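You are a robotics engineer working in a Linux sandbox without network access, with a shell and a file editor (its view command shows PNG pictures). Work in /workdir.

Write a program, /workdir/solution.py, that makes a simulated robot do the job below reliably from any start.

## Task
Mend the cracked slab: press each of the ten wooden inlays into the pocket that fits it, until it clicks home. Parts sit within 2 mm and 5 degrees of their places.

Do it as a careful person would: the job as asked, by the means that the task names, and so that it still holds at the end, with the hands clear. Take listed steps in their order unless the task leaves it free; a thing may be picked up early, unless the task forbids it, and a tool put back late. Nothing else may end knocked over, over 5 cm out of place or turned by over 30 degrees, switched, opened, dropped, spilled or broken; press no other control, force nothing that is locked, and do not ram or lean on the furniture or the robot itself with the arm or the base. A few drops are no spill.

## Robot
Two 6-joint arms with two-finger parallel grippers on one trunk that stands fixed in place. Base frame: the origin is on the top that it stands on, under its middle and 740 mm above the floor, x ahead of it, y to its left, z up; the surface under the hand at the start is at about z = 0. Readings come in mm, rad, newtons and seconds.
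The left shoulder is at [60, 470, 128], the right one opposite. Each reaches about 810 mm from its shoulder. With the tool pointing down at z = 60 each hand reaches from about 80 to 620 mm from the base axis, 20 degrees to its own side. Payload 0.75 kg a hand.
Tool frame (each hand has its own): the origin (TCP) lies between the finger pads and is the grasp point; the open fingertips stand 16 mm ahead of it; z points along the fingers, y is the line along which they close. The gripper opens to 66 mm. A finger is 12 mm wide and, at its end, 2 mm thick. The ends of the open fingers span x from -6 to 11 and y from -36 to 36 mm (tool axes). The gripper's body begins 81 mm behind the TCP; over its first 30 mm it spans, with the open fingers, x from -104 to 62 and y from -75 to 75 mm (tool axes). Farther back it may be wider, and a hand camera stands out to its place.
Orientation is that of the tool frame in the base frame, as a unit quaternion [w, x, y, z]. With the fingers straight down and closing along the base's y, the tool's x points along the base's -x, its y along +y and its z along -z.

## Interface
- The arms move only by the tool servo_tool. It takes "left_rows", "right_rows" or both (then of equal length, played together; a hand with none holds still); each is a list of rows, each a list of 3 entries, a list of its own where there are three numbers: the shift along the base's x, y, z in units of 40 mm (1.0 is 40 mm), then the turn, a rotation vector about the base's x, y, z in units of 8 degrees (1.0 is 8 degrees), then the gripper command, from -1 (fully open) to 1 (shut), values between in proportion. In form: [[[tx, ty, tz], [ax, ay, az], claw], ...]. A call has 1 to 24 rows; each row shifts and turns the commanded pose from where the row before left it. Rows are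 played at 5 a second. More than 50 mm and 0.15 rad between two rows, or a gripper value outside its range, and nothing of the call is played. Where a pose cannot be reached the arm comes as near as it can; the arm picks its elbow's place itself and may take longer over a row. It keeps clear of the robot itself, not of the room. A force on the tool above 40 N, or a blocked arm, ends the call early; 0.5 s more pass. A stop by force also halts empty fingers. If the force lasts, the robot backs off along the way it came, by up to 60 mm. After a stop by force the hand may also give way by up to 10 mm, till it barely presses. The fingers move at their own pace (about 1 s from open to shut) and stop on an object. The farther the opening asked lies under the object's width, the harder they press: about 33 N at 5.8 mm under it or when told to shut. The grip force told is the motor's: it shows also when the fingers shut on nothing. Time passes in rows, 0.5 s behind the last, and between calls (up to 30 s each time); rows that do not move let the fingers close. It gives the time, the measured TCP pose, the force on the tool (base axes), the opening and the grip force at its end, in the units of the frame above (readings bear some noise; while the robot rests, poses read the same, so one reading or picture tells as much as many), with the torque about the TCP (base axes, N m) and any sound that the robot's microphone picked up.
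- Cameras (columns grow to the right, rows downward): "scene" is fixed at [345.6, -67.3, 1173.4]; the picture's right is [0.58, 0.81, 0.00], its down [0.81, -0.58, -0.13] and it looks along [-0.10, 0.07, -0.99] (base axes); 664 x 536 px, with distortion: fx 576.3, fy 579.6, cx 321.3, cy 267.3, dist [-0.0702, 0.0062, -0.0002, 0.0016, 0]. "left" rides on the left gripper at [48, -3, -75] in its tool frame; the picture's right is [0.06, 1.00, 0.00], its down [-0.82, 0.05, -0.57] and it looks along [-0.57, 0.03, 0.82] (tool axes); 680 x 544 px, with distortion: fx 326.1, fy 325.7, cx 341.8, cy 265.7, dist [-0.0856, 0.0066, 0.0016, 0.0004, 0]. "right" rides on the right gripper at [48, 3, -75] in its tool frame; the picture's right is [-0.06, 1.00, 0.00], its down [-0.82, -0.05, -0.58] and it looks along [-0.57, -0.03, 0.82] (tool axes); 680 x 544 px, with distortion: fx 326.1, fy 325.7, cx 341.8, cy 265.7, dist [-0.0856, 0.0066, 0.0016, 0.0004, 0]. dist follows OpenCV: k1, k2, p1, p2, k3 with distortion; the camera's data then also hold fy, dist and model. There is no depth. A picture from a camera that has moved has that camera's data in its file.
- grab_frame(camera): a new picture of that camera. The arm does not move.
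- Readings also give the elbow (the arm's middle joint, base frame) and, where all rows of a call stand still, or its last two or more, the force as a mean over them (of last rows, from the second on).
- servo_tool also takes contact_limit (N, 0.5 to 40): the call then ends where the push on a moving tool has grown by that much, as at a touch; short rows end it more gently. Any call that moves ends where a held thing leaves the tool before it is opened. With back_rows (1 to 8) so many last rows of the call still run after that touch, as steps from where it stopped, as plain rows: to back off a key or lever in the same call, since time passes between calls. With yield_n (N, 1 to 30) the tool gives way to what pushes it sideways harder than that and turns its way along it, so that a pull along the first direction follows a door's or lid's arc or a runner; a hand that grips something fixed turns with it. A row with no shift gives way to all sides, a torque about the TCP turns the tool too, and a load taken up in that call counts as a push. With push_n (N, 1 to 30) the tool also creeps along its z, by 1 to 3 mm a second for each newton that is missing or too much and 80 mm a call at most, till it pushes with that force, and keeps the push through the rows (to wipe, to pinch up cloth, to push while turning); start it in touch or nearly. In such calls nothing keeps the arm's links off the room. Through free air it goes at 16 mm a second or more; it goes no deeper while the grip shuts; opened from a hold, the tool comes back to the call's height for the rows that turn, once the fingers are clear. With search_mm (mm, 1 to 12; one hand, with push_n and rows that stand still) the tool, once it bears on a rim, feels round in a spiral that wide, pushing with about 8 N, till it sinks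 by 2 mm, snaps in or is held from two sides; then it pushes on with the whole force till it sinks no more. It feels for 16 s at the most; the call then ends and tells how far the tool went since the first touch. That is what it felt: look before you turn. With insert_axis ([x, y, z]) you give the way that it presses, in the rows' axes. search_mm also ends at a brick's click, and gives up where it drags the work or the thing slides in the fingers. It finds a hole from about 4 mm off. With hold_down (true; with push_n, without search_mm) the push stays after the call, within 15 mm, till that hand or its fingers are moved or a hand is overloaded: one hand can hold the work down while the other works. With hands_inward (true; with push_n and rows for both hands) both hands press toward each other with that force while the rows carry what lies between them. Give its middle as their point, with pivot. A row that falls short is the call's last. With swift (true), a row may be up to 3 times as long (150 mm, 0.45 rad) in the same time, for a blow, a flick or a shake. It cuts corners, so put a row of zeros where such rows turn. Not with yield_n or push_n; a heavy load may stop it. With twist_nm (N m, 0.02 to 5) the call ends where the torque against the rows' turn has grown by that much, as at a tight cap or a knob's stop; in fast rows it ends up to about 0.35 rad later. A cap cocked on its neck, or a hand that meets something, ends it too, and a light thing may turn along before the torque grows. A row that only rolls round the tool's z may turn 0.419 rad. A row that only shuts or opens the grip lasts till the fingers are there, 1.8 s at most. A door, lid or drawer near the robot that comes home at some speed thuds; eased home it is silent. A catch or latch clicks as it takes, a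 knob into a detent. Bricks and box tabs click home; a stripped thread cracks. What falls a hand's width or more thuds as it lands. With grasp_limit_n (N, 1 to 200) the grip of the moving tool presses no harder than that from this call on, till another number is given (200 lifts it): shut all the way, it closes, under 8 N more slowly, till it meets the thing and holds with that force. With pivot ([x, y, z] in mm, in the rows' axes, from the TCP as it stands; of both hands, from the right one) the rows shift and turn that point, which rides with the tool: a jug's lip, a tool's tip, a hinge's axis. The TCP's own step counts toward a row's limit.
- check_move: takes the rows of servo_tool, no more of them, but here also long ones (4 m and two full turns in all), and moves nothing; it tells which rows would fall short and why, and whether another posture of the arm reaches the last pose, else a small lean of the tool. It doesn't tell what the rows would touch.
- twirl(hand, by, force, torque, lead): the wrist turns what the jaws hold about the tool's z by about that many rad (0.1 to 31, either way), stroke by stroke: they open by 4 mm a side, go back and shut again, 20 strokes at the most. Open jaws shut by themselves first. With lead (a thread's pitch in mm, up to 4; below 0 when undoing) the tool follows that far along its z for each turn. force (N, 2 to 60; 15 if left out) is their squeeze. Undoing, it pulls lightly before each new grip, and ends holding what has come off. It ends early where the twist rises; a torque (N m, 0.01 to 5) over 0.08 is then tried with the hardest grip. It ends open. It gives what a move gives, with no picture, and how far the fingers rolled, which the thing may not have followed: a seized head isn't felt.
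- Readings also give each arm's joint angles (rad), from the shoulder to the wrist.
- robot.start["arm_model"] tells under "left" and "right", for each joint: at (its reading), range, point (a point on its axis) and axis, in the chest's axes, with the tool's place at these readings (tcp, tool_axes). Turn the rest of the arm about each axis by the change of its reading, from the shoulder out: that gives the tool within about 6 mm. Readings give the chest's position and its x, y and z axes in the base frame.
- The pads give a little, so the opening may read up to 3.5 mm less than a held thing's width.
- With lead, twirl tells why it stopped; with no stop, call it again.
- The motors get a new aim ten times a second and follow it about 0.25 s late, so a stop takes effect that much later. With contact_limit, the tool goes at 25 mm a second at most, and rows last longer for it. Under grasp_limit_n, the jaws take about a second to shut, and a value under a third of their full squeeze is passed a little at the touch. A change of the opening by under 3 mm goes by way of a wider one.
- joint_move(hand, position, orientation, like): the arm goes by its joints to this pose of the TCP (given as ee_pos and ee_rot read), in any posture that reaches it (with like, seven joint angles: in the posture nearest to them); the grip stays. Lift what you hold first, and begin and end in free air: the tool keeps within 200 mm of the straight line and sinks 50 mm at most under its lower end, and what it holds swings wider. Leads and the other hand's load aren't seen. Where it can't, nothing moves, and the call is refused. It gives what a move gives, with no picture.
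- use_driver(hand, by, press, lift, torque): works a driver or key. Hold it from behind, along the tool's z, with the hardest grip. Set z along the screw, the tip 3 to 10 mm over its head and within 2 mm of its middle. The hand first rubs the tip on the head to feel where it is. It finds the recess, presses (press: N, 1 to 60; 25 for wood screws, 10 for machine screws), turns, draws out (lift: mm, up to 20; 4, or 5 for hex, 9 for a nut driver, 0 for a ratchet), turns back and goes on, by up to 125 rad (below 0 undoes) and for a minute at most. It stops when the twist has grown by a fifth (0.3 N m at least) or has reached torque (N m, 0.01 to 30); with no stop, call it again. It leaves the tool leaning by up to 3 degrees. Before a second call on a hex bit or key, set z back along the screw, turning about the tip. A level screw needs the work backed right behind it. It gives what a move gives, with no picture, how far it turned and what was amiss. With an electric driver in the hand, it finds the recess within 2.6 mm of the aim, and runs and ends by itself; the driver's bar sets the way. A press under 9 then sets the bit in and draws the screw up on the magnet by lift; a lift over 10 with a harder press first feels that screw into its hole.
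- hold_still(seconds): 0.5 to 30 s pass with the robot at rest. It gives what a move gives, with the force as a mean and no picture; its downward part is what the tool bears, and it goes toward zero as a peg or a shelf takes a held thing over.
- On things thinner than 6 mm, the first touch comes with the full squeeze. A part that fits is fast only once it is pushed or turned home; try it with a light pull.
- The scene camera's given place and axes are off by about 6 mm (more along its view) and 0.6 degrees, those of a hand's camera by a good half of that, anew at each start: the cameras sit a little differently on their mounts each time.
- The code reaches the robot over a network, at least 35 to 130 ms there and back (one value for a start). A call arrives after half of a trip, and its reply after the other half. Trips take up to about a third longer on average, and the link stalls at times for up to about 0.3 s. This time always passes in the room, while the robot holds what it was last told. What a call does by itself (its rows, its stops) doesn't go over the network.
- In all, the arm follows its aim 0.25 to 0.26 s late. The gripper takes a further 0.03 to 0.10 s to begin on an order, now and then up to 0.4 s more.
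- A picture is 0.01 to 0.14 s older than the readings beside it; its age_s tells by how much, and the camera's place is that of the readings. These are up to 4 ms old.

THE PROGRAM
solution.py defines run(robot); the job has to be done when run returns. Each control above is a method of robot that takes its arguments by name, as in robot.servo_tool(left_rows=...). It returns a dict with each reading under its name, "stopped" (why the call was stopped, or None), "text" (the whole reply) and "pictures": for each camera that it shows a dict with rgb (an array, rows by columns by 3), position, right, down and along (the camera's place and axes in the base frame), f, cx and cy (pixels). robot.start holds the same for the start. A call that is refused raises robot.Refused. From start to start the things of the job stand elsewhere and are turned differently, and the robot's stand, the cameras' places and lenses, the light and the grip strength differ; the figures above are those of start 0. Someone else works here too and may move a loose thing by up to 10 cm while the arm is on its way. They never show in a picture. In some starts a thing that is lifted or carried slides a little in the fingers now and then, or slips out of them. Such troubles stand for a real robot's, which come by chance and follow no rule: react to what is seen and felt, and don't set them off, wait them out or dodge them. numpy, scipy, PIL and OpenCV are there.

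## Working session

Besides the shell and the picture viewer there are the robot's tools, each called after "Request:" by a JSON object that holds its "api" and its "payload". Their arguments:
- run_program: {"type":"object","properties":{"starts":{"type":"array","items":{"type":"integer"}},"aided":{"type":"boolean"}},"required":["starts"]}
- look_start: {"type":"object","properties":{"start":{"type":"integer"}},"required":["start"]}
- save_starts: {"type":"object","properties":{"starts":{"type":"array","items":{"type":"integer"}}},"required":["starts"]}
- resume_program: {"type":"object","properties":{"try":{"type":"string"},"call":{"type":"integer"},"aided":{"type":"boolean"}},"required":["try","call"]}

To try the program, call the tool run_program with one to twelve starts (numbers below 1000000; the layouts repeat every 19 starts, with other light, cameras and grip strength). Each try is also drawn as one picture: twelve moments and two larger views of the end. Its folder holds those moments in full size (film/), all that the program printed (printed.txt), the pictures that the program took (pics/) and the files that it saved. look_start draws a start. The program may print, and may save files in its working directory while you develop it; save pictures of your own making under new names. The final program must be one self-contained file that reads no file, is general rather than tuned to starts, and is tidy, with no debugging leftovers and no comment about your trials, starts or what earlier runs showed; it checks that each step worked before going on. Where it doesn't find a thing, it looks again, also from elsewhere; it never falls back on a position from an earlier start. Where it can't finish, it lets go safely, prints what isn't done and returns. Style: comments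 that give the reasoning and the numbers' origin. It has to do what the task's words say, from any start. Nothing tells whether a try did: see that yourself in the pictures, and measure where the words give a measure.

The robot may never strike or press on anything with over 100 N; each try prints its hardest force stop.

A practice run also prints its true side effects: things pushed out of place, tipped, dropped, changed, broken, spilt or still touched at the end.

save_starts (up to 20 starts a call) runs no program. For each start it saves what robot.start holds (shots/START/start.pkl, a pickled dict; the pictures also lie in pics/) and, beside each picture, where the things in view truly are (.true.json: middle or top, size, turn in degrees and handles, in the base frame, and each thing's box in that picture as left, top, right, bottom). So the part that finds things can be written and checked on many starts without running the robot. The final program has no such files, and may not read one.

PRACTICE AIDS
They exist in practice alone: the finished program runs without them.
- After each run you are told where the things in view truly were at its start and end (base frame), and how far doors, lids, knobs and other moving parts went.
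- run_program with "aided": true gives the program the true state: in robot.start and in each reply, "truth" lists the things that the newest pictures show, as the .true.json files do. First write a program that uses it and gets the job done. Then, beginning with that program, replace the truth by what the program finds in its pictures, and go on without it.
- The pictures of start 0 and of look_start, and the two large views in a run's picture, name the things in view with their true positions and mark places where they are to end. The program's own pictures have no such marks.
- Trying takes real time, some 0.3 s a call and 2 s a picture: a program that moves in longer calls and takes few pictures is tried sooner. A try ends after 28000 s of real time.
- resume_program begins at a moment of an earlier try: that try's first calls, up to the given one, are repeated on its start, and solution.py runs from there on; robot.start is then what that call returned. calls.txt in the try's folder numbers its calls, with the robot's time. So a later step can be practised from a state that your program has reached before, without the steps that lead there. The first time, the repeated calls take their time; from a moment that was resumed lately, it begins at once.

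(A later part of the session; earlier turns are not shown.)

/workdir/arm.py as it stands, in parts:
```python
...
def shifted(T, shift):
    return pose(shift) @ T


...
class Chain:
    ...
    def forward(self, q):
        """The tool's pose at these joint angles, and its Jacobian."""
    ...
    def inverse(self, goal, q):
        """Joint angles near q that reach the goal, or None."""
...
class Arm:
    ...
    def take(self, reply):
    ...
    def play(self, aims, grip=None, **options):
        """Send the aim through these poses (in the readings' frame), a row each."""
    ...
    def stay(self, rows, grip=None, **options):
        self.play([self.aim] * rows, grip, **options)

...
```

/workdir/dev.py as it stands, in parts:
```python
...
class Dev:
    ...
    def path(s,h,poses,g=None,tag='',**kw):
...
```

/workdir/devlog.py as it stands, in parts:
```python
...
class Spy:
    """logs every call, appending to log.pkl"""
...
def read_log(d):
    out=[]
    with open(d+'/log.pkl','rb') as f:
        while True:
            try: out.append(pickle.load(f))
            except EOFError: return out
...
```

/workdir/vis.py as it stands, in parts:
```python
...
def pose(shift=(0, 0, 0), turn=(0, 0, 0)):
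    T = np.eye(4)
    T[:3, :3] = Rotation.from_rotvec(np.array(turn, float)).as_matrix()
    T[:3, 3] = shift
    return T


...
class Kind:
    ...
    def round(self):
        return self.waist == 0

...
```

```bash
cd /workdir; cut -c1-150 runs/014_start0/printed.txt | head -230
```

```text
bearings 0.60 [298.5   0.1  30.    0.    0.   -0.2] [-122.  -642.1  673.6  646.8]
mount 0.99 [ 1.5  1.6 -3.2  0.2  0.1  0.1]
mount 0.99 [-2.6 -1.4  0.8  0.1 -0.2 -0.1]
  sight left 0.93 754 [-28.5  -4.4  -1.3  -2.4  -2.8  -4.1]
  sight left 0.96 1362 [-2.7  4.3 -0.2  0.3 -0.2 -0.1]
  sight left 0.96 534 [ 0.8  1.2 -0.5 -0.2  0.3  0. ]
  sight left 0.92 759 [ 0.1 -0.7 -1.1  0.1  0.   0. ]
  sight right 0.88 644 [-20.4   0.6  -4.1  -1.8  -3.6   5.7]
  sight right 0.93 1306 [-0.4 -3.5  0.   0.1  0.2  0.1]
  sight right 0.93 462 [ 0.8 -1.7 -0.1  0.3  0.1 -0.1]
  sight right 0.93 716 [-0.9  0.7 -0.1 -0.  -0.1  0. ]
  scene slab 0.96 [ 0.1 -0.   0.5  0.  -0.   0. ]
survey [('butterfly 64', [356.0, 494.0], np.float32(0.93)), ('butterfly 80', [348.0, 395.0], np.float32(0.9)), ('round 30', [137.0, 91.0], np.float32(
pick butterfly 64 left 0.0 [356.1 494.4] call 20
  examine butterfly 64 True 0.91 0.85 233 [ 0.7 -0.8 -0.   0.7 -0.5  1.1]
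  close 0.89 241 [ 0.4  0.4  0.4 -0.2 -0.6 -0.1] [ 0.7  1.1 -2.4  0.1 -0.1  0.1]
      settled 0 [ 0.5  0.1  0.3 -0.   0.  -0.1]
  shut 12.8 11.2
  held 1.00 124 [ 0.9 -0.   0.7 -0.2 -0.4  0. ]
deliver butterfly 64 0.0 13.8
  held 0.94 118 [ 0.2 -0.  -0.5  1.1 -2.5  0.2]
  slab 0.90 359 [ 0.1  0.1  0.  -0.1  0.   0. ]
  held 0.89 110 [ 3.8 -0.2  0.8 -0.7 -6.9  0. ]
  slab 0.91 331 [ 0.2  0.1  0.3  0.   0.  -0. ]
      unsettled [-0.3 -0.1 -0.7 -0.3  1.  -0.2]
  hover [ 0.8  0.2  3.6  0.3 -1.   0.2]
  down [ 3.  -0.4 -5.9 -0.1 -0.6  0.2] [-0.9  0.4  3.3]
  push 12 [  2.6  -0.6 -11.9  -0.3  -0.5   0.3] [ 0.9  0.7 13.8] False
    #44 76.9  ['heard: snap']
  push 20 [  2.4  -0.8 -13.   -0.7  -0.8   0.3] [-2.9  4.4 22.5] True
  released [-3.7 -2.1 18.8]
pick butterfly 80 left 0.0 [349.6 392.7] call 46
  examine butterfly 80 True 0.92 0.97 292 [-1.2  1.6  0.2  1.3  0.5  0.1]
  close 0.87 258 [ 0.6  0.2  0.5  0.4 -0.2  0. ] [-2.6  0.5 -0.3  0.1 -0.1  0.2]
      settled 2 [-0.7 -0.9  0.3  0.1 -0.1 -0.5]
  shut 10.1 9.6
  held 1.00 131 [-0.   0.2  0.7  0.4 -0.4 -0. ]
deliver butterfly 80 0.0 13.8
  held 0.86 73 [ 1.  -0.8 -0.2 -1.3 -5.5  0.3]
  slab 0.86 402 [ 0.2  0.5  0.1 -0.   0.1  0. ]
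  held 0.99 83 [ 0.4  0.1 -2.5  0.6  1.8 -0.3]
  slab 0.86 331 [-0.  -0.2  0.1 -0.   0.  -0. ]
      settled 5 [ 0.2 -0.3 -0.1  0.  -0.7  0.2]
  hover [-0.7  0.3  3.1 -0.   0.7 -0.2]
  down [ 2.  -0.2 -4.6 -0.5 -0.2 -0. ] [ 1.9 -1.6  2.5]
    #68 106.4  ['heard: snap']
  push 12 [  1.2  -0.6 -15.3  -0.9  -0.6  -0.1] [ 2.1 -1.1 14.1] True
  released [-6.2  2.2 20.8]
pick butterfly 48 left 0.1 [141.2  24.6] call 70
  examine butterfly 48 True 0.90 1.00 226 [ 1.8 -0.9 -0.5  0.5 -0.4 -0.1]
  close 0.98 221 [ 0.8  0.1 -0.2  0.5 -0.5  0.1] [-0.   2.4  2.2  0.2 -0.   0.2]
      settled 0 [-0.3 -0.2  0.3 -0.1  0.1 -0.2]
  shut 12.3 9.9
  held 1.00 105 [-0.6  0.1  0.5  0.3 -0.5 -0. ]
deliver butterfly 48 0.0 13.9
  held 0.99 104 [ 0.  -0.   0.  -0.2 -0.   0.1]
  slab 0.92 431 [ 0.8 -0.2 -0.1  0.1  0.1 -0. ]
  held 1.00 105 [-0.  -0.1  0.1 -0.  -0.1 -0.2]
  slab 0.85 286 [ 0.1  0.4 -0.2 -0.1 -0.1 -0. ]
      unsettled [-0.2  0.2  1.6  0.1 -0.4  0.1]
  hover [ 0.   0.3  1.4  0.1 -0.4 -0.1]
  down [ 0.7 -0.6 -7.   0.1 -0.  -0. ] [-1.2  0.3  1.7]
    #94 142.3  ['heard: snap']
  push 12 [ -0.4  -0.8 -11.9   0.2   0.2  -0.1] [-1.   2.6 13.7] True
  released [ 4.  -3.4 20.7]
pick round 22 right 0.0 [  96.6 -188.3] call 96
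  examine round 22 True 0.93 1.00 144 [ 1.2  1.2  3.6 -0.  -1.2 -2.7]
  close 1.00 144 [ 0.4  0.2 -1.3 -0.2 -1.4 -0.7] [ 1.  -0.4  0.5 -0.  -0.6 -0.4]
      settled 0 [ 0.6  1.   0.2 -0.1  0.3 -0.4]
  shut 20.4 22
  held 0.98 82 [ 1.3  0.2 -1.7  0.5  3.9  0. ]
deliver round 22 0.0 15.7
  held 0.96 82 [-0.  -0.  -0.3 -0.4  0.6  0.1]
  slab 0.83 253 [-0.1  0.1  0.1 -0.   0.  -0. ]
  held 0.98 83 [-0.1 -0.   0.3  0.4  0.  -0. ]
  slab 0.84 200 [ 0.1  0.   0.   0.2 -0.1  0. ]
      settled 1 [-0.4  0.4 -0.9  0.2 -0.1 -0.5]
  hover [ 0.3 -0.5  3.9 -0.2  0.1  0.5]
  down [ 0.3  0.2 -8.5  0.2 -0.   0.3] [0.9 1.1 2. ]
    #113 169.8  ['heard: snap']
  released [-5.  -1.2 32. ]
pick butterfly 56 right 0.0 [ 216.8 -493.1] call 115
  examine butterfly 56 True 0.90 1.00 232 [ 0.7  0.2 -0.6  0.2 -0.2 -0.4]
  close 0.90 207 [ 0.3  0.3  0.2 -0.2 -0.3  0.1] [-0.3  0.  -3.2  0.4  0.8  0.4]
      settled 1 [ 0.6 -0.4  0.3 -0.2  0.  -0.3]
  shut 9.5 8.3
  held 1.00 99 [ 0.7 -0.   0.3 -0.  -0.6 -0.2]
deliver butterfly 56 0.0 14.1
  held 0.99 98 [-0.2 -0.   0.2 -0.2  0.4  0. ]
  slab 0.88 324 [-0.3  0.4 -0.  -0.  -0.   0. ]
  held 0.97 96 [-0.  -0.   0.3  0.1 -0.2 -0.2]
  slab 0.88 279 [-0.1 -0.2  0.1  0.1 -0.   0.1]
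      unsettled [ 0.3 -0.5  2.2  0.1 -0.4  0.2]
  hover [-0.5  0.5  0.8 -0.1  0.4 -0.2]
  down [ 0.3 -0.4 -6.6  0.3 -0.3 -0.1] [1.5 2.2 2.6]
    #139 201.1  ['heard: snap']
  push 12 [  0.    0.1 -12.1   0.2  -0.2   0. ] [ 0.2 -1.3 13.5] True
  released [-4.9 -3.7 19.7]
pick round 30 right 0.6 [136.9  90.6] call 141
  examine round 30 True 0.90 0.99 138 [ 1.7 -1.4  0.9 -1.1  0.1  3.4]
  close 0.98 135 [ 0.2 -0.1  0.3 -0.6  0.2  4.2] [-0.5 -0.5 -3.6 -0.6 -0.4  0.4]
      settled 0 [ 0.6  0.9 -1.  -0.4 -0.1 -0.1]
  shut 28.3 30
  held 0.94 104 [-1.   0.3 -1.7  0.6 -0.7  0.5]
deliver round 30 0.0 16.1
    #152 227.1 stopped in row 10 (right hand): the held thing left the tool; the commanded pose is now the measured one []
Trouble: stopped in row 10 (right hand): the held thing left the tool; the commanded pose is now the measured one
  scene slab 0.92 [ 0.  -0.  -0.5  0.   0.  -0. ]
survey [('butterfly 40', [414.0, 290.0], np.float32(0.86)), ('butterfly 72', [529.0, 136.0], np.float32(0.91)), ('butterfly 88', [278.0, -307.0], np.f
pick round 16 right 2.8 [501.5 -78.9] call 155
  examine round 16 True 0.86 0.93 126 [-0.2 -0.9 -0.4 -1.   2.1 -1.3]
  close 0.91 128 [-0.2  0.1 -0.2 -0.   0.2  1.6] [-0.6 -0.7 -0.9  0.1 -0.2  0.2]
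      unsettled [ 0.9  0.3  2.9  0.5 -0.3  0.2]
  shut 14.5 16
  held 1.00 75 [-1.5 -0.   2.8  0.  -0.4  0.3]
deliver round 16 0.3 11.7
  held 0.56 49 [-4.1 -1.3  3.4 -1.   7.1  0. ]
  slab 0.82 293 [-0.1  0.4  0.5 -0.1 -0.1  0. ]
  held 0.82 70 [ 4.1  1.3 -1.7  1.1 -9.7 -0.3]
  slab 0.90 284 [-0.4 -0.5 -1.3 -0.2  0.   0.1]
      unsettled [-0.5 -0.5  0.3  0.  -0.6 -0.5]
  hover [-0.5 -0.3  2.6 -0.4 -0.5  0.5]
  down [-0.7 -0.9 -5.6 -0.2  0.4  0.6] [1.1 3.8 2.8]
  push 12 [-1.4 -1.2 -8.7 -0.3  0.7 -0.1] [ -7.1 -10.   14.5] False
  push 20 [-3.4 -1.8 -9.1 -0.3  0.9 -0.1] [ -9.1 -14.1  20.5] False
  push 30 [-11.2  -3.3  -8.9  -0.4   2.3   0. ] [-12.6 -19.1  25.7] False
  released [-5.8 -4.3  3.6]
pick butterfly 72 left 4.1 [529.3 136. ] call 188
  examine butterfly 72 True 0.91 0.98 287 [ 1.8  1.4 -0.2  0.  -0.7  1.5]
  close 0.98 284 [-0.3 -0.1  0.3  0.1 -0.5  0. ] [ 1.2  0.2  3.6 -0.3 -0.3  0. ]
      unsettled [-2.   0.5 -2.3  1.1  0.8 -0.2]
  shut 13.9 12.5
  held 0.99 136 [-0.9  0.4 -1.9  1.   0.9  0.5]
deliver butterfly 72 0.6 16.2
  held 0.99 136 [-0.   0.  -0.   0.1  0.1  0. ]
  slab 0.78 404 [ 5.1  7.  -0.4  0.2  0.1  1. ]
  held 0.84 115 [-0.  -0.   1.7 -0.1 -2.2 -0.1]
  slab 0.68 201 [ 0.4  0.2 -0.   0.1  0.1  0. ]
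      settled 3 [-0.  -0.2  0.   0.1  0.6  0.1]
  hover [ 0.3  0.1  3.  -0.1 -0.6 -0.1]
  down [ 0.5 -0.2 -5.6 -0.2 -0.1  0. ] [ 0.5 -0.6  3. ]
    #213 312.6  ['heard: snap']
  push 12 [  0.   -0.3 -10.8  -0.3  -0.1  -0.1] [-4.5  4.2 14. ] True
  released [ 2.3 -0.6 26.1]
pick butterfly 40 left 9.0 [413.6 289.6] call 215
  examine butterfly 40 True 0.86 0.94 159 [-1.7  1.3 -0.2  0.1  0.3 -2.1]
  close 0.91 176 [ 0.5  0.1  0.5  0.6  0.  -0.1] [-2.8  0.7  1.9  0.1  0.3  0.1]
      settled 1 [ 0.5 -1.3 -0.6  0.4  0.3  0.3]
  shut 10.1 7.9
  held 1.00 88 [-0.4  0.1 -0.3  0.3 -0.8 -0.2]
deliver butterfly 40 inf 14.8
  set down [-0.5 -0.8 -1.1 -0.4 -0.2  0.3] [0.6 0.5 5.7]
pick butterfly 40 right 0.0 [138.2  35.4] call 228
  examine butterfly 40 True 0.88 0.82 160 [-1.4  1.  -0.5  0.6 -0.9 -0.3]
  close 0.91 175 [ 0.   0.3  0.3  0.7 -0.3  0.4] [-0.5  1.1 -0.2  0.4  0.1  0.3]
      settled 2 [ 0.6  0.5 -0.2 -0.  -0.1 -0. ]
  shut 10.3 7.9
  held 1.00 84 [ 1.7 -0.2  0.5 -0.5 -1.  -0.7]
deliver butterfly 40 0.0 13.9
  held 1.00 86 [-1.6  0.1  0.2  0.2  1.7  0.4]
  slab 0.94 219 [ 6.4  6.6 -0.1  0.1 -0.1  0.9]
  held 0.98 84 [ 0.  -0.1  0.1 -0.1 -0.2 -0.2]
  slab 0.96 236 [-0.1 -0.2 -0.1 -0.1  0.  -0. ]
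    #246 359.3 stopped in row 2 (right hand): the force on the tool passed its limit at 40 N (the readings are from after the stop); the commanded pos
Trouble: stopped in row 2 (right hand): the force on the tool passed its limit at 40 N (the readings are from after the stop); the commanded pose is n
  scene slab 0.90 [ 4.9  6.  -0.5  0.2 -0.1  0.8]
survey [('butterfly 88', [278.0, -307.0], np.float32(0.89))]
deliver butterfly 40 0.0 13.7
  held 0.99 83 [-0.7  0.   3.3  0.   1.6 -0.1]
  slab 0.82 236 [-0.2 -0.5  0.2  0.2  0.  -0. ]
  held 0.99 83 [-0.  -0.1  0.  -0.4 -0.3 -0. ]
  slab 0.75 189 [-0.2  0.2  0.   0.  -0.  -0. ]
      unsettled [ 0.1  0.5  1.4 -0.5 -0.5  0.2]
  hover [ 0.3  0.2  1.6 -0.5 -0.5 -0.2]
  down [-0.2 -1.  -1.  -0.6  0.1 -0.3] [-1.  -3.7 10.7]
  held 1.00 84 [ 0.  -0.  -0.1  0.1  0.3  0.1]
  slab 0.71 142 [-0.3  0.1 -0.4 -0.  -0.  -0. ]
  rim [-0.4 -0.9 -0.7 -0.4  0.4 -0.2]
      settled 6 [-0.1  0.1  1.   0.1  0.5 -0.5]
  hover [-0.3  0.1  2.   0.1  0.5  0.5]
  down [ 0.  -1.6 -2.7 -0.7  0.4 -0.1] [-0.8 -0.2  5.3]
  push 12 [-0.5 -1.5 -4.6 -0.7  0.5 -0.1] [-3.3 -3.5 13. ] False
    #274 396.0  ['heard: pop']
  push 20 [-0.9 -1.9 -5.6 -0.9  0.6 -0.1] [-4.3 -5.7 21.5] False
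  push 30 [-0.8 -2.3 -6.4 -1.3  0.8 -0.2] [-7.1 -7.6 31. ] False
  released [ 1.6  2.4 12.9]
pick butterfly 88 right 9.0 [ 278.  -306.7] call 277
  examine butterfly 88 True 0.92 0.98 238 [ 0.4 -0.2  1.3 -0.2 -0.  -1.7]
  close 0.92 316 [-0.4  0.6 -0.7  0.   0.3 -0.1] [-1.3 -0.2  0.6  0.2 -0.1  0.3]
      settled 0 [-0.7 -0.4  1.   0.1 -0.3 -0.2]
  shut 14.0 12.8
  held 0.98 152 [ 1.3 -0.   0.7 -0.1 -0.6 -0.5]
deliver butterfly 88 inf 13.8
  set down [ 1.6  0.2  0.2 -0.4 -0.2 -0.1] [ 2.3  1.3 12.6]
pick butterfly 88 left 0.0 [140.3 -36.5] call 289
  examine butterfly 88 True 0.92 0.94 324 [ 0.  -0.3 -1.6  0.5 -0.5  0.1]
  close 0.99 239 [0.1 0.2 0.7 1.2 0.7 0. ] [ 5.   2.3  1.8 -0.1  0.1  0.4]
      settled 1 [ 0.1  0.3  0.5 -0.1 -0.2  0.2]
  shut 13.9 12.8
  held 1.00 157 [-0.   0.   3.7 -0.1 -0.6  0.2]
deliver butterfly 88 0.0 10.8
  held 0.89 138 [ 0.3  0.  -0.2  0.1  0.1 -0. ]
  slab 0.98 208 [-1.1  6.7  0.  -0.1  0.3  1.1]
  held 0.89 139 [ 0.1 -0.5  0.1 -1.6 -0.2  0. ]
  slab 0.93 146 [ 0.4  0.1 -0.1 -0.2 -0.4 -0.1]
      settled 3 [ 0.4  0.1 -0.2  0.4 -0.3  0. ]
  hover [-0.6 -0.3  3.2 -0.4  0.3  0. ]
  down [ 0.2 -0.2 -5.8 -0.2 -0.1  0. ] [ 1.2 -0.1  2.5]
  push 12 [  0.1  -0.1 -10.1  -0.4  -0.3   0.1] [ 0.5  1.5 15.8] False
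  push 20 [  0.1  -0.2 -10.1  -0.7  -0.5   0.1] [-4.2  3.7 21.7] False
  push 30 [  0.2  -0.1 -10.1  -0.9  -0.8   0.1] [-5.1  7.1 32.1] False
  released [-2.9  3.9 15. ]
Trouble: no inlay within reach
  scene slab 0.82 [ 2.   6.  -4.1  0.2 -0.1  1. ]
survey []
Trouble: no inlay within reach
  scene slab 0.82 [-0.2  0.3 -3.9  0.   0.   0. ]
survey []
Trouble: no inlay within reach
  scene slab 0.82 [-0.2  0.3 -3.9  0.   0.   0. ]
survey []
Trouble: no inlay within reach
  scene slab 0.82 [-0.2  0.3 -4.   0.   0.  -0. ]
survey []
Trouble: no inlay within reach
  scene slab 0.82 [-0.1  0.3 -3.9  0.   0.   0. ]
survey []
Trouble: no inlay within reach
  scene slab 0.82 [-0.2  0.3 -4.   0.   0.  -0. ]
survey []
```

View /workdir/runs/014_start0/film.png

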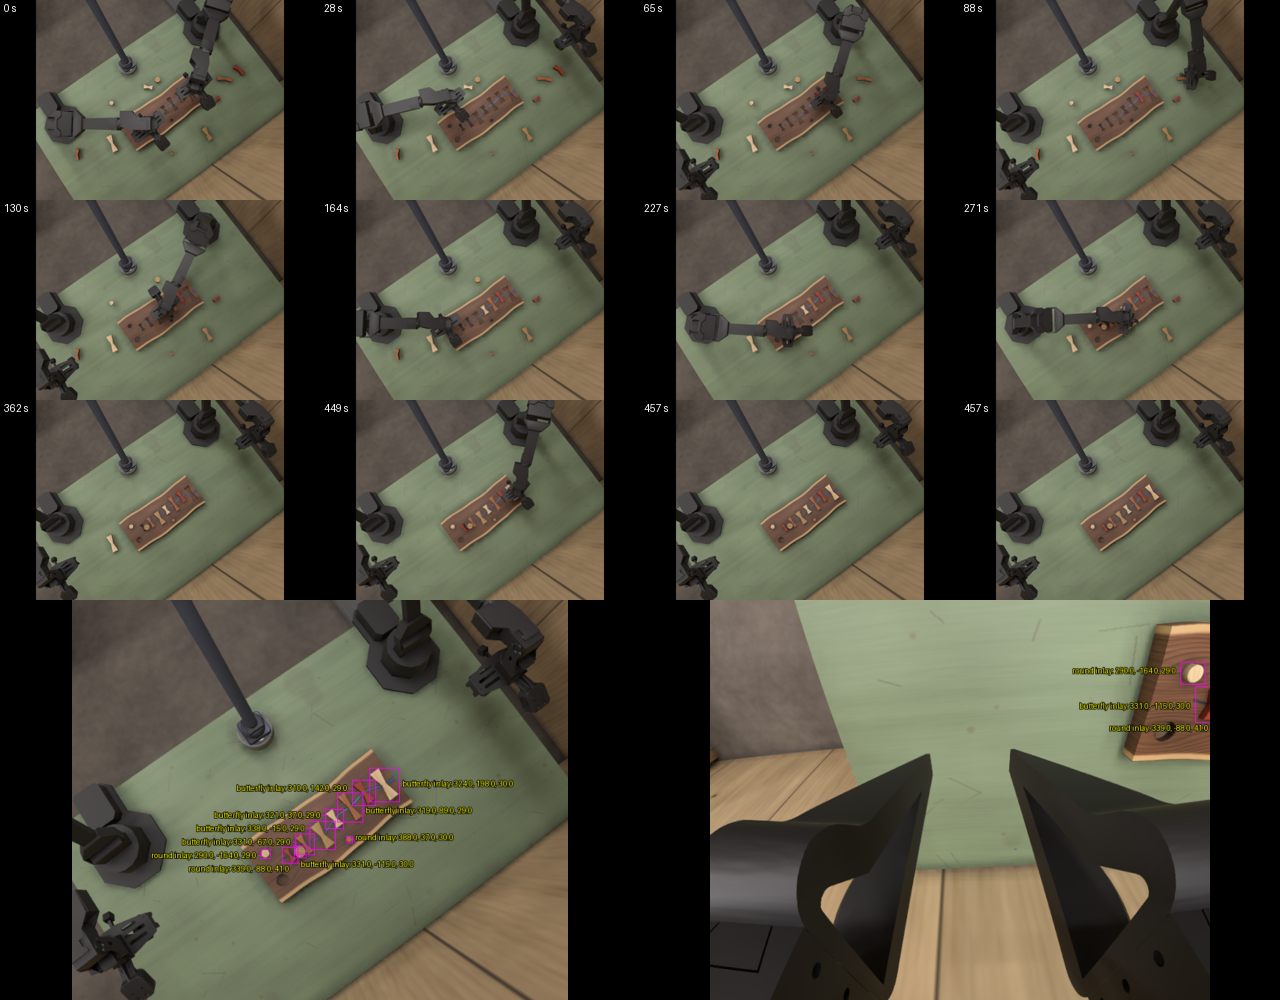

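```bash
cd /workdir && cat > sid2.py <<'E'
from job import *
from devlog import *
np.set_printoptions(precision=2,suppress=True,linewidth=200)
L=read_log('runs/014_start0'); st=L[0][3]
class R: start=st
data={}
for side in ('left','right'):
    a=Arm(R,side); aim=a.read.copy(); rows=[]; seg=0
    for n,name,kw,r in L[1:]:
        if name!='servo_tool' or side+'_rows' not in kw: continue
        for sh,tu,cl in kw[side+'_rows']:
            p=aim[:3,3]+np.array(sh)*40; aim=pose(turn=np.array(tu)*8*DEG)@aim; aim[:3,3]=p
        a.take(r)
        if 'push_n' in kw or r['stopped']: seg+=1; aim=a.read.copy()
        T,J=a.chain.forward(a.q); qa=a.chain.inverse(aim,a.q)
        if qa is None: continue
        W=np.r_[np.array(r[side+'_wrist_force'])/1000,r[side+'_torque']]
        rows.append((n,seg,a.q.copy(),qa-a.q,J.T@W,len(kw[side+'_rows'])))
    D=[(B[3]-A[3],B[4]-A[4],B[2]-A[2]) for A,B in zip(rows,rows[1:]) if A[1]==B[1] and np.abs(B[2]-A[2]).max()<0.08]
    dl,dt,dq=map(np.array,zip(*D)); print(side,len(dl))
    for j in range(6):
        k=np.linalg.lstsq(np.c_[dl[:,j]],dt[:,j],rcond=None)[0]; res=dt[:,j]-k*dl[:,j]
        print(j,'K',k,'rms torque %.2f res %.2f -> %.1f mrad'%(dt[:,j].std(),res.std(),res.std()/abs(k[0])*1000),'lead rms %.1f'%(dl[:,j].std()*1000),'torque pct',np.percentile([x[4][j] for x in rows],[5,25,50,75,95]))
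    data[side]=rows
for x in data['left']:
    if 289<x[0]<312: print(x[0],x[5],x[3]*1000,x[4],x[2]*1000)
E
python sid2.py
```

```text
left 75
0 K [-31.57] rms torque 0.37 res 0.35 -> 10.9 mrad lead rms 4.2 torque pct [-0.46 -0.14  0.01  0.28  0.49]
1 K [-135.49] rms torque 1.95 res 1.40 -> 10.3 mrad lead rms 10.1 torque pct [-6.54 -1.06 -0.16  0.59  1.59]
2 K [-117.16] rms torque 1.62 res 1.19 -> 10.1 mrad lead rms 9.5 torque pct [-3.27 -1.75 -0.64  0.98  2.49]
3 K [2.55] rms torque 0.16 res 0.16 -> 61.9 mrad lead rms 3.2 torque pct [-0.23 -0.09  0.    0.08  0.25]
4 K [-22.64] rms torque 0.88 res 0.86 -> 38.1 mrad lead rms 7.6 torque pct [-1.62 -0.36  0.01  0.91  1.95]
5 K [-5.96] rms torque 0.06 res 0.06 -> 9.5 mrad lead rms 4.6 torque pct [-0.1  -0.06 -0.02  0.04  0.09]
right 76
0 K [-103.9] rms torque 0.55 res 0.42 -> 4.0 mrad lead rms 3.4 torque pct [-0.61 -0.21  0.03  0.21  0.57]
1 K [-153.74] rms torque 2.91 res 1.62 -> 10.5 mrad lead rms 15.7 torque pct [-9.61 -1.43 -0.35  0.55  1.46]
2 K [-117.46] rms torque 1.68 res 1.21 -> 10.3 mrad lead rms 9.9 torque pct [-3.43 -1.95 -0.93  0.83  2.67]
3 K [-17.64] rms torque 0.20 res 0.19 -> 10.7 mrad lead rms 3.2 torque pct [-0.21 -0.08  0.02  0.13  0.33]
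4 K [-46.76] rms torque 0.90 res 0.82 -> 17.5 mrad lead rms 7.6 torque pct [-1.66 -0.64 -0.1   0.71  2.2 ]
5 K [-7.41] rms torque 0.06 res 0.05 -> 7.1 mrad lead rms 4.9 torque pct [-0.1  -0.06  0.01  0.07  0.1 ]
291 18 [ -0.33 -23.38  -1.53  12.39   8.77 -12.24] [-0.13  0.57  2.56 -0.15  1.93 -0.06] [1356.23  622.86 1097.81   20.88 1508.47 2458.07]
293 3 [  1.98 -21.62  11.56  12.01   3.17 -14.38] [ 0.45 -0.86 -0.79  0.17 -0.17  0.05] [1328.82  637.1  1218.29   37.45 1343.18 2445.65]
295 4 [ 14.95 -30.34  23.19   8.4   -2.67 -10.28] [-0.33 -0.8  -0.38 -0.12  0.13  0.01] [1336.03  668.46 1229.24   38.15 1300.73 2446.67]
296 2 [ 13.39 -33.17  21.46  11.2   -2.23 -13.88] [ 0.16 -0.94 -1.02  0.11 -0.35 -0.01] [1339.14  669.09 1232.83   37.61 1300.86 2447.11]
297 1 [ 13.71 -32.61   7.44   9.75  13.72 -12.58] [-0.59 -1.44 -2.02 -0.14 -0.93  0.04] [1338.82  668.53 1246.85   39.07 1284.9  2445.81]
298 4 [ 12.89 -42.45 -23.09  10.45  26.03 -12.56] [-0.9   1.58  0.77 -0.37 -0.19  0.09] [1339.63  645.15 1226.08   37.96 1333.47 2446.95]
300 12 [  2.72 -56.97  12.98  -7.27  19.35 -17.61] [ 0.44  0.12 -2.06  0.42 -1.43  0.09] [ 769.27  242.44 1748.04   61.42 1248.3   832.31]
302 5 [  4.55 -54.71  15.85  -8.    13.51   1.18] [-0.25  0.24 -2.03 -0.05 -1.38 -0.02] [ 756.82  227.51 1844.47   42.44 1134.73  830.89]
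304 2 [ 18.35 -34.36   1.97 -12.09  19.2    4.96] [ 0.07  0.53  1.59  0.    0.88 -0.06] [ 756.93  225.46 1846.63   33.39 1128.81  844.99]
305 2 [ 17.63 -31.39  -3.25 -10.12  25.75  -1.61] [-0.08  0.64  1.91 -0.11  0.98 -0.1 ] [ 764.93  233.38 1844.59   23.35 1129.9   861.51]
306 2 [ 14.88 -33.85   0.01 -10.09  21.05  -1.39] [0.18 0.33 2.08 0.05 1.16 0.05] [ 765.07  242.13 1834.94   29.59 1142.07  852.97]
307 6 [ 15.72 -31.6   14.61  -9.46  16.     0.35] [-0.21 -0.94 -0.87 -0.13 -0.08 -0.08] [ 767.97  256.44 1847.65   20.8  1112.32  861.31]
308 4 [ 16.45 -25.37  14.01 -11.3   12.58  -0.2 ] [-0.45 -3.38 -2.38 -0.16  0.01 -0.03] [ 767.97  261.23 1856.9    20.95 1095.43  862.95]
309 6 [ 0.  0. -0. -0. -0.  0.] [-0.49 -5.86 -3.55 -0.14  0.39 -0.05] [ 767.83  259.4  1859.55   20.87 1091.79  862.82]
310 6 [ 0.  0. -0. -0. -0.  0.] [ 0.17 -7.56 -3.13  0.19  1.55 -0.06] [ 768.11  256.08 1864.7    20.75 1084.31  863.07]
311 6 [-0.  0. -0.  0.  0. -0.] [ -0.44 -11.16  -4.53  -0.01   2.32  -0.13] [ 767.85  252.59 1870.12   20.58 1076.72  862.8 ]
```

```bash
cd /workdir && cat > solution.py <<'E'
import sys; sys.path.insert(0,'/workdir')
from job import *
from devlog import *
def hand(xyz,yaw=0,tilt=0,roll=0): return pose(xyz,(0,0,yaw*DEG))@pose(turn=(roll*DEG,tilt*DEG,0))@DOWN
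def run(robot):
    robot=Spy(robot)
    L,A=Arm(robot,'left'),Arm(robot,'right')
    L.go(hand((300,400,250)))
    A.go(hand((310,-60,130))); A.go(hand((310,-60,90))); q0=A.q.copy(); T0=A.read
    def p(t): print('%-10s'%t,A.reply['clock'],(A.q-q0)*1000,gap(A.read,T0)[:3],A.force,np.array(A.reply['right_torque'])*100)
    for i in range(4): A.take(robot.hold_still(seconds=0.7)); p('hold')
    for i in range(8): A.stay(1); p('stay1')
    for i in range(4): A.take(robot.hold_still(seconds=0.7)); p('hold')
    for i in range(5): A.stay(6); p('stay6')
    for i in range(6): A.stay(1,grip=(30,50)[i%2]); p('grip')
    for d in [1]*14+[-1]*14: A.play([shifted(A.aim,(0,0,d))]*2); p('z%+d'%d)
    for d in [1]*8+[-1]*8: A.play([shifted(A.aim,(d,0,0))]*2); p('x%+d'%d)
E
```

```text
(no output)
```

Request:
{"api": "run_program", "payload": {"starts": [0]}}

```text
start 0: the program ran to its end; ended at 83 s after 74 calls; force stops 0; side effects: none; picture: runs/015_start0/film.png
truly, at the start (base frame, mm): butterfly inlay middle [300.0, -306.0, 11.0], turned 79.0 degrees; butterfly inlay middle [375.0, 494.0, 11.0], turned -77.0 degrees; butterfly inlay middle [368.0, 394.0, 11.0], turned 138.0 degrees; butterfly inlay middle [163.0, 23.0, 11.0], turned 138.0 degrees; butterfly inlay middle [550.0, 137.0, 11.0], turned 86.0 degrees; butterfly inlay middle [240.0, -493.0, 11.0], turned -126.0 degrees; butterfly inlay middle [432.0, 291.0, 11.0], turned 178.0 degrees; round inlay middle [159.0, 89.0, 11.0], turned 60.0 degrees; round inlay middle [119.0, -188.0, 11.0], turned 9.0 degrees; round inlay middle [523.0, -78.0, 11.0], turned -71.0 degrees; cracked slab middle [318.0, 0.0, 15.0], turned -90.0 degrees
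truly, at the end (base frame, mm): butterfly inlay middle [300.0, -306.0, 11.0], turned 79.0 degrees; butterfly inlay middle [375.0, 494.0, 11.0], turned -77.0 degrees; butterfly inlay middle [368.0, 394.0, 11.0], turned 138.0 degrees; butterfly inlay middle [163.0, 23.0, 11.0], turned 138.0 degrees; butterfly inlay middle [550.0, 137.0, 11.0], turned 86.0 degrees; butterfly inlay middle [240.0, -493.0, 11.0], turned -126.0 degrees; butterfly inlay middle [432.0, 291.0, 11.0], turned 178.0 degrees; round inlay middle [159.0, 89.0, 11.0], turned 60.0 degrees; round inlay middle [119.0, -188.0, 11.0], turned 9.0 degrees; round inlay middle [523.0, -78.0, 11.0], turned -71.0 degrees; cracked slab middle [318.0, 0.0, 15.0], turned -90.0 degrees
7.5  4.5] [ 0.1 -4.7 -0.3] [2.1 3.4 0.6] [-9.  5. -5.]
z-1        59.0 [-5.4 -0.3  1.7  0.2 17.5  4.5] [ 0.1 -4.7 -0.3] [1.6 3.1 0.2] [-6.  4. -7.]
z-1        60.0 [-5.7 -0.3  2.1  1.3 15.4  3.9] [ 0.2 -4.4 -0.4] [0.7 2.4 0.8] [-7.  4. -5.]
z-1        61.0 [-5.6 -0.8  2.8  0.6 12.4  4.2] [ 0.5 -4.1 -0.4] [-0.2  1.8  0.2] [-10.   4.  -6.]
z-1        62.1 [-6.  -1.1  3.6  1.   7.4  3.7] [ 1.  -3.5 -0.5] [2.3 5.2 0.8] [-6.  9. -8.]
z-1        63.1 [-6.1 -1.   6.6  0.3  1.7  3.9] [ 1.3 -3.3 -1.4] [2.  4.6 1.2] [-7.  3. -7.]
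z-1        64.1 [-5.4 -0.2  6.3 -1.5  0.1  5. ] [ 1.5 -3.  -1.7] [2.3 3.8 1.6] [-1.  6. -2.]
z-1        65.1 [-6.2  0.4  6.   0.3  0.8  3.7] [ 1.5 -3.1 -1.9] [1.2 1.8 1.8] [-6.  6.  0.]
z-1        66.1 [-5.1 -1.8 14.4 -1.5 -6.5  5.4] [ 0.9 -3.7 -3.3] [2.5 3.2 1.5] [-6.  6. -6.]
z-1        67.1 [-5.6 -1.1 13.9 -0.4 -8.4  4.5] [ 1.2 -3.3 -3.5] [1.8 3.6 1.6] [-5.  4. -4.]
x+1        68.2 [-5.5 -1.3 15.  -0.4 -9.2  4.6] [ 1.1 -3.4 -3.7] [0.3 2.5 1.9] [-5.  5. -6.]
x+1        69.2 [-5.9 -0.9 14.6 -1.5 -7.6  4.5] [ 1.3 -3.8 -3.8] [-2.2 -1.7 -0.3] [ 9. -5. -7.]
x+1        70.2 [-9.7  0.3 13.3  0.3 -6.5  0.3] [ 2.6 -4.5 -4. ] [-3.3 -3.4 -0.1] [ 2.  0. -9.]
x+1        71.2 [-13.4   1.5  15.2   0.2  -9.5  -3.4] [ 4.1 -5.4 -5.1] [-4.4 -6.1  0. ] [  7.  -8. -11.]
x+1        72.2 [-13.4   2.   14.4   0.2  -9.2  -3.4] [ 4.2 -5.3 -5.1] [-4.  -6.6 -0.8] [ 2. -2. -7.]
x+1        73.2 [-14.8   2.9  12.6   0.9  -5.6  -5. ] [ 4.5 -5.8 -5. ] [-4.9 -7.4 -0.9] [10. -4. -7.]
x+1        74.2 [-16.5   6.4   5.8   0.8  -2.2  -6.7] [ 5.8 -5.3 -4.7] [-5.1 -7.5 -1.1] [ 7. -3. -8.]
x+1        75.3 [-17.9   6.6   5.4   0.8  -2.1  -8.1] [ 6.4 -5.6 -4.7] [-2.9 -4.1  0.7] [-3.  8. -9.]
x-1        76.3 [-18.    7.1   4.6   0.8  -1.7  -8.2] [ 6.5 -5.5 -4.7] [-4.  -5.6  0. ] [-7.  1. -1.]
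x-1        77.3 [-18.    7.5   3.8   0.8  -1.4  -8.2] [ 6.6 -5.4 -4.7] [-0.7 -2.1  0.5] [ 1.  0. -3.]
x-1        78.3 [-18.    7.5   3.8   0.8  -1.4  -8.2] [ 6.6 -5.4 -4.7] [-2.3 -3.6  0. ] [ 1. -1.  3.]
x-1        79.3 [-18.    7.5   3.8   0.8  -1.4  -8.2] [ 6.6 -5.4 -4.7] [0.3 1.2 0.6] [-7.  3.  2.]
x-1        80.3 [-17.6   6.8   5.4   0.2  -5.   -7.6] [ 6.7 -5.1 -4.8] [2.9 3.3 1.6] [-7.  5.  7.]
x-1        81.3 [-17.6   7.8   7.2   0.8  -5.1  -7.8] [ 6.3 -5.5 -5.8] [2.7 4.1 0.9] [-6.  3.  7.]
x-1        82.4 [-17.5   7.7   7.7   0.8  -5.5  -7.6] [ 6.2 -5.5 -5.9] [3.6 4.1 1.4] [-8.  3.  7.]
x-1        83.4 [-13.8   7.7   8.1   0.9  -5.9  -6. ] [ 4.7 -4.6 -6. ] [ 3.3  2.3 -0.3] [-6.  1. 13.]
```

```bash
cd /workdir && head -50 runs/015_start0/printed.txt
```

```text
hold       6.8 [ 0.4  0.3  1.9 -1.1 -0.5  0.6] [-0.2 -0.4 -0.7] [0.3 1.  1.6] [-8.  7. 13.]
hold       8.1 [ 0.4  0.1  3.3 -1.1 -1.7  0.7] [-0.3 -0.5 -1. ] [1.  0.9 1.5] [-5.  4.  5.]
hold       9.4 [-0.7  1.8  1.1 -0.4  1.5 -0.6] [ 0.  -0.8 -1.2] [0.1 0.6 2.5] [-6.  3.  7.]
hold       10.7 [-0.8  1.8  2.2 -0.4  0.5 -0.7] [ 0.  -0.9 -1.5] [0.  0.2 3. ] [-7.  5. 10.]
stay1      11.5 [-0.9  1.6  2.8 -0.4 -0.   1.2] [ 0.  -1.  -1.6] [0.1 0.8 2.7] [-5.  4.  5.]
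stay1      12.3 [-0.8  0.8  4.6 -0.4 -0.9  1.3] [-0.2 -1.2 -1.7] [0.9 0.7 0.7] [-6.  5.  5.]
stay1      13.1 [-0.9  0.6  5.3 -0.4 -1.4  1.2] [-0.2 -1.3 -1.8] [-0.7 -1.1  1.8] [-8.  4.  6.]
stay1      13.9 [-1.   0.5  6.1 -0.4 -2.2  1.1] [-0.2 -1.4 -2. ] [0.  0.4 2. ] [-7.  5.  7.]
stay1      14.9 [-1.   0.6  6.3 -0.4 -2.4  1.1] [-0.2 -1.4 -2.1] [-0.2  0.1  2.2] [-6. -1.  9.]
stay1      15.8 [-2.   1.5  5.9  1.4 -1.9 -0.4] [-0.1 -1.5 -2.4] [-0.4  1.   1.4] [-3.  0.  6.]
stay1      16.6 [-2.1  1.3  6.5  1.4 -2.3 -0.5] [-0.1 -1.6 -2.5] [ 0.1 -0.7  1.9] [-6.  4.  7.]
stay1      17.4 [-2.1  1.4  6.7  1.4 -2.6 -0.5] [-0.1 -1.6 -2.6] [-0.4 -0.2  0.7] [-3.  3.  2.]
hold       18.7 [-2.2  1.3  7.6  1.4 -3.4 -0.6] [-0.1 -1.7 -2.8] [-0.2 -0.4  0.9] [-2.  5.  8.]
hold       20.0 [-1.9  2.2  6.3  0.3 -1.4  0. ] [-0.1 -1.8 -2.9] [-0.6 -0.5  1.4] [-6.  2.  5.]
hold       21.3 [-1.7  2.2  6.8  0.3 -1.8  0.2] [-0.2 -1.8 -3. ] [ 0.2 -0.1  1.2] [-4.  1.  5.]
hold       22.6 [-1.7  2.3  7.   0.3 -2.1  2.2] [-0.2 -1.8 -3.1] [-0.3  1.1  0.7] [-1.  2.  4.]
stay6      24.5 [-1.8  2.2  7.9  0.3 -2.8  2.1] [-0.2 -1.9 -3.3] [-1.3 -1.2  1.4] [-2.  2.  6.]
stay6      26.3 [-2.1  2.2  8.4  0.3 -3.5  1.8] [-0.1 -2.  -3.5] [-0.3 -0.8  0.8] [-2.  0.  1.]
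stay6      28.1 [-1.6  4.   6.6 -0.8 -1.7  2.6] [-0.1 -1.9 -3.8] [-0.7 -0.6  1. ] [-2.  4.  6.]
stay6      29.9 [-2.3  4.8  5.6  1.  -0.4  1.5] [-0.1 -1.9 -3.9] [-1.1 -1.  -0.2] [-6.  1.  7.]
stay6      31.8 [-2.4  4.7  6.4  1.  -1.2  1.4] [-0.1 -2.  -4.1] [-0.2 -0.6  0.4] [-5.  1.  3.]
grip       33.4 [-2.4  4.9  6.8 -0.4 -7.2  3.7] [ 0.7 -1.2 -4.3] [-0.7 -0.5 -0.3] [ 8. -5. 11.]
grip       34.4 [ -2.8   3.4   9.7   0.7 -10.3   5.1] [ 0.6 -1.3 -4.4] [1.1 0.4 1.5] [4. 3. 5.]
grip       35.4 [-3.1  3.7  9.1  1.4 -7.3  6.5] [ 0.4 -1.7 -4.4] [-0.2  0.5  0.5] [10. -5.  8.]
grip       36.4 [-3.2  3.8 10.3  0.3 -6.9  6.7] [ 0.4 -2.2 -4.8] [ 0.1 -0.8  0.7] [ 7. -5. 10.]
grip       37.4 [ -3.    3.   11.    0.7 -11.2   6.9] [ 0.6 -1.5 -4.6] [2.3 3.9 0.9] [-6.  6. -3.]
grip       38.6 [-3.4  3.4 10.6  1.4 -8.5  6.3] [ 0.4 -1.9 -4.7] [-0.4  0.1  0.5] [ 9. -5. -2.]
z+1        39.6 [-2.9  4.2  9.6  0.3 -6.7  7.1] [ 0.3 -2.  -4.8] [0.6 3.3 0.3] [ 1. -3. -6.]
z+1        40.6 [-3.   3.5 11.9  0.3 -8.2  7. ] [ 0.2 -2.3 -5.1] [3.3 5.8 0.9] [ 3. -5. -8.]
z+1        41.6 [-3.   3.7 12.3 -0.1 -4.3  7. ] [-0.2 -3.1 -5.3] [ 0.8  2.1 -0.9] [ 6. -5. -7.]
z+1        42.8 [-2.7  4.5 10.7 -0.4  0.9  7.4] [-0.6 -3.6 -5.2] [ 1.9  4.2 -0.7] [ 4.  4. -6.]
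z+1        43.8 [-2.8  4.2 11.2 -0.4  0.7  7.3] [-0.6 -3.7 -5.2] [ 0.9  3.1 -1.2] [ 9. -7. -8.]
z+1        44.9 [-4.   3.5 11.6  0.3  3.7  6. ] [-0.6 -4.5 -5. ] [ 0.5  2.7 -3.5] [12. -3. -7.]
z+1        45.9 [-4.3  3.3 11.7 -0.1  8.3  5.8] [-0.9 -5.4 -4.9] [-0.1  0.9 -2. ] [  9.  -2. -11.]
z+1        46.9 [-4.4  2.1 13.  -0.1  8.2  5.6] [-1.  -5.7 -4.7] [ 0.5  2.2 -1.7] [ 7. -7. -6.]
z+1        47.9 [-3.5  2.1 11.8 -1.2 11.2  6.8] [-1.3 -5.8 -4.3] [-1.9 -0.6 -2.3] [ 8. -4. -7.]
z+1        48.9 [-4.1  2.3 10.4 -0.5 15.1  6. ] [-1.4 -6.2 -4. ] [-0.3 -0.1 -2.9] [ 6. -3. -7.]
z+1        49.9 [-4.2  2.4  7.2  0.2 21.   5.7] [-1.6 -6.4 -3.1] [-1.9 -0.9 -2.4] [ 7. -7. -8.]
z+1        50.9 [-4.2  1.5  7.2  0.2 21.8  5.8] [-1.7 -6.5 -2.7] [-0.9 -1.  -3.2] [ 8. -5. -8.]
z+1        52.0 [-3.9  1.3  4.6 -0.9 26.4  6.3] [-1.7 -6.7 -1.8] [-1.3 -0.4 -3.8] [ 9. -7. -9.]
z+1        53.0 [-4.1  0.6  4.3 -0.9 27.4  6.1] [-1.7 -6.8 -1.4] [-0.7 -0.3 -2.9] [ 5. -5. -8.]
z-1        54.0 [-4.5  1.5  1.4 -0.9 29.3  5.6] [-1.3 -6.6 -1. ] [-0.1  2.1 -3. ] [-2.  0. -8.]
z-1        55.0 [-4.7  0.2  2.7 -0.5 24.9  5.4] [-1.  -6.1 -0.8] [ 1.2  2.5 -1.6] [-8.  5. -7.]
z-1        56.0 [-4.9 -0.5  3.4  0.5 23.1  4.9] [-1.  -5.9 -0.7] [ 0.  -1.1 -2.5] [-8.  3. -3.]
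z-1        57.0 [-5.5 -1.7  4.4  0.2 16.2  4.4] [-0.1 -5.1 -0.4] [2.1 2.9 0. ] [-5.  6. -6.]
z-1        58.0 [-5.4 -0.3  1.7  0.2 17.5  4.5] [ 0.1 -4.7 -0.3] [2.1 3.4 0.6] [-9.  5. -5.]
z-1        59.0 [-5.4 -0.3  1.7  0.2 17.5  4.5] [ 0.1 -4.7 -0.3] [1.6 3.1 0.2] [-6.  4. -7.]
z-1        60.0 [-5.7 -0.3  2.1  1.3 15.4  3.9] [ 0.2 -4.4 -0.4] [0.7 2.4 0.8] [-7.  4. -5.]
z-1        61.0 [-5.6 -0.8  2.8  0.6 12.4  4.2] [ 0.5 -4.1 -0.4] [-0.2  1.8  0.2] [-10.   4.  -6.]
z-1        62.1 [-6.  -1.1  3.6  1.   7.4  3.7] [ 1.  -3.5 -0.5] [2.3 5.2 0.8] [-6.  9. -8.]
```

```bash
cd /workdir && cat > sid3.py <<'E'
from job import *
from devlog import *
L=read_log('runs/014_start0'); last={}
for n,name,kw,r in L[1:]:
    if name!='servo_tool': continue
    s='left' if 'left_rows' in kw else 'right'; rows=kw[s+'_rows']; p=last.get(s)
    if p and len(rows)==1 and rows[0][2]==1:
        print(n,s,np.array(r[s+'_ee_pos'])-p[1][s+'_ee_pos'],'F',p[1][s+'_wrist_force'],r[s+'_wrist_force'],'dq',(np.array(r[s+'_joint angles'])-p[1][s+'_joint angles'])[JOINTS]*1000,round(r['clock']-p[1]['clock'],1))
    last[s]=(kw,r)
print()
last={}
for n,name,kw,r in L[1:]:
    if name!='servo_tool': continue
    s='left' if 'left_rows' in kw else 'right'; rows=kw[s+'_rows']; p=last.get(s)
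    if 158<n<168 or 293<n<299: print(n,len(rows),'cmd',np.sum([x[0] for x in rows],0)*40,np.sum([x[1] for x in rows],0)*8,'moved',np.array(r[s+'_ee_pos'])-p[1][s+'_ee_pos'],'F',r[s+'_wrist_force'],r[s+'_torque'])
    last[s]=(kw,r)
print(L[274][3]['text'])
E
python sid3.py
```

```text
26 left [-0.2  0.1 -0.9] F [1.0, 0.2, 1.7] [2.2, 1.4, 4.5] dq [ 0.  2.  1.  0. -5.  0.] 1.3
54 left [-0.2 -0.4 -0.7] F [-0.2, -0.3, 1.9] [-1.5, -0.9, 2.1] dq [ 0.  2.  0.  2.  0. -3.] 1.2
76 left [ 0.3  0.2 -0.5] F [-0.3, -1.2, 2.3] [-0.1, -1.5, 4.9] dq [-2.  0.  2.  0. -2.  0.] 1.2
104 right [ 0.2 -0.5 -0.7] F [-0.2, 0.6, 3.8] [-0.7, -0.1, 3.6] dq [0. 4. 0. 0. 3. 0.] 1.2
122 right [-0.1 -0.1 -0.2] F [-0.3, 1.0, 1.8] [-2.2, -1.6, 0.5] dq [ 2.  2.  0. -4.  0.  3.] 1.2
148 right [ 0.   0.3 -0.1] F [-0.3, 3.4, 1.4] [0.2, 3.0, 4.2] dq [ 0.  0.  0.  2. -1.  0.] 1.0
167 right [0.1 0.  0. ] F [-8.3, -6.2, -0.5] [-7.1, -4.9, 0.4] dq [-2.  0.  0.  0.  2.  0.] 1.2
201 left [-0.1  0.  -0.3] F [-1.1, -0.3, 1.1] [-1.5, 0.1, 2.2] dq [0. 0. 0. 0. 0. 0.] 1.2
222 left [-0.3  0.1 -0.2] F [1.6, -0.6, 1.3] [-1.3, 0.3, 1.8] dq [0. 0. 0. 0. 2. 0.] 1.2
237 right [ 0.2 -0.5 -0.4] F [-0.2, -0.4, 2.4] [-2.1, -2.8, 2.5] dq [-1.  2.  0.  3.  2. -2.] 1.3
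283 right [ 0.7 -0.6 -0.5] F [0.2, 0.6, 1.8] [2.9, 0.8, 4.9] dq [ 0.  0.  4. -3. -6. 10.] 1.3
297 left [-0.3  0.9 -3.7] F [0.2, -2.3, 1.6] [2.2, -4.9, 2.0] dq [  0.   0.  12.   0. -14.  -2.] 1.2

159 3 cmd [  4.    1.4 -40.6] [ 1.1 -1.5 -2.1] moved [  5.2   2.1 -38.1] F [2.3, 1.5, 2.3] [-0.01, 0.09, 0.09]
161 4 cmd [  0.7   0.9 -15.8] [ 0.1 -0.1  1.6] moved [ -0.5   0.6 -12.9] F [1.1, 0.1, 2.6] [-0.13, 0.09, -0.07]
162 2 cmd [ 0.3 -0.9 -4.2] [-0.2  0.1 -0.2] moved [-1.3 -0.3 -7. ] F [-6.3, -3.9, 0.7] [0.04, -0.07, -0.11]
163 2 cmd [ 1.4 -0.4  2.8] [-0.1 -0.3 -0.1] moved [0.2 0.  0. ] F [0.5, 1.0, 1.2] [-0.05, 0.08, -0.06]
164 2 cmd [ 1.1 -0.3  1.9] [-0.  -0.3 -0. ] moved [ 0.8 -1.6  0.1] F [-6.5, -4.9, -1.3] [0.1, -0.03, -0.03]
165 2 cmd [1.2 0.8 1.5] [ 0.3 -0.3 -0. ] moved [1.8 1.5 3.8] F [-9.0, -6.1, 0.0] [0.0, -0.02, -0.06]
166 2 cmd [-0.8 -0.8 -5. ] [-0.4  0.5 -0.1] moved [-1.1  0.1 -5.1] F [-8.3, -6.2, -0.5] [0.02, -0.02, -0.07]
167 1 cmd [0. 0. 0.] [0. 0. 0.] moved [0.1 0.  0. ] F [-7.1, -4.9, 0.4] [0.05, -0.03, -0.06]
295 4 cmd [ -8.9  -3.3 -18.1] [-0.1 -0.2 -0.8] moved [ -3.   -3.3 -19.3] F [0.6, 0.2, 1.8] [0.1, 0.01, 0.01]
296 2 cmd [-1.3  0.2  0.6] [-0.   0.1 -0.2] moved [-1.7  0.8 -1.3] F [0.2, -2.3, 1.6] [0.08, 0.05, -0.01]
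297 1 cmd [0. 0. 0.] [0. 0. 0.] moved [-0.3  0.9 -3.7] F [2.2, -4.9, 2.0] [0.1, 0.04, 0.04]
298 4 cmd [ 1.  -4.6 31.6] [-1.3 -0.3 -0.1] moved [-0.6  1.3 18. ] F [1.6, 0.2, -3.4] [-0.09, -0.09, 0.09]
clock: 396.0
left_ee_pos: [282.5, 459.9, 270.0]
left_ee_rot: [-0.042, -0.036, 0.998, -0.018]
left_wrist_force: [-1.4, 0.5, -0.1]
left_mean force: [-0.36, 0.21, -0.05]
left_torque: [-0.02, -0.01, -0.03]
left_gripper_width: 27.9
left_grasp_force: 0.1
left_joint angles: [0.01, -0.387, 0.0, 1.822, 0.042, 1.791, 0.089]
left_elbow: [1.9, 471.0, 428.2]
right_ee_pos: [321.2, -123.3, 53.3]
right_ee_rot: [-0.028, 0.998, -0.05, -0.035]
right_wrist_force: [-4.3, -5.7, 21.5]
right_mean force: [-3.48, -5.02, 19.83]
right_torque: [0.01, -0.09, -0.03]
right_gripper_width: 10.0
right_grasp_force: 32.6
right_joint angles: [0.885, 0.372, 0.0, 1.662, 0.099, 1.108, -2.203]
right_elbow: [164.0, -342.9, 386.1]
right joints allow a turn about the tool's z of: [5.236, -0.873]
chest position: [-0.0, 0.2, 127.8]
chest axes: [[1.0, 0.0, 0.0002], [0.0, 1.0, -0.0001], [-0.0002, 0.0001, 1.0]]
heard: pop
stops so far: 1, the hardest at 40 N
```

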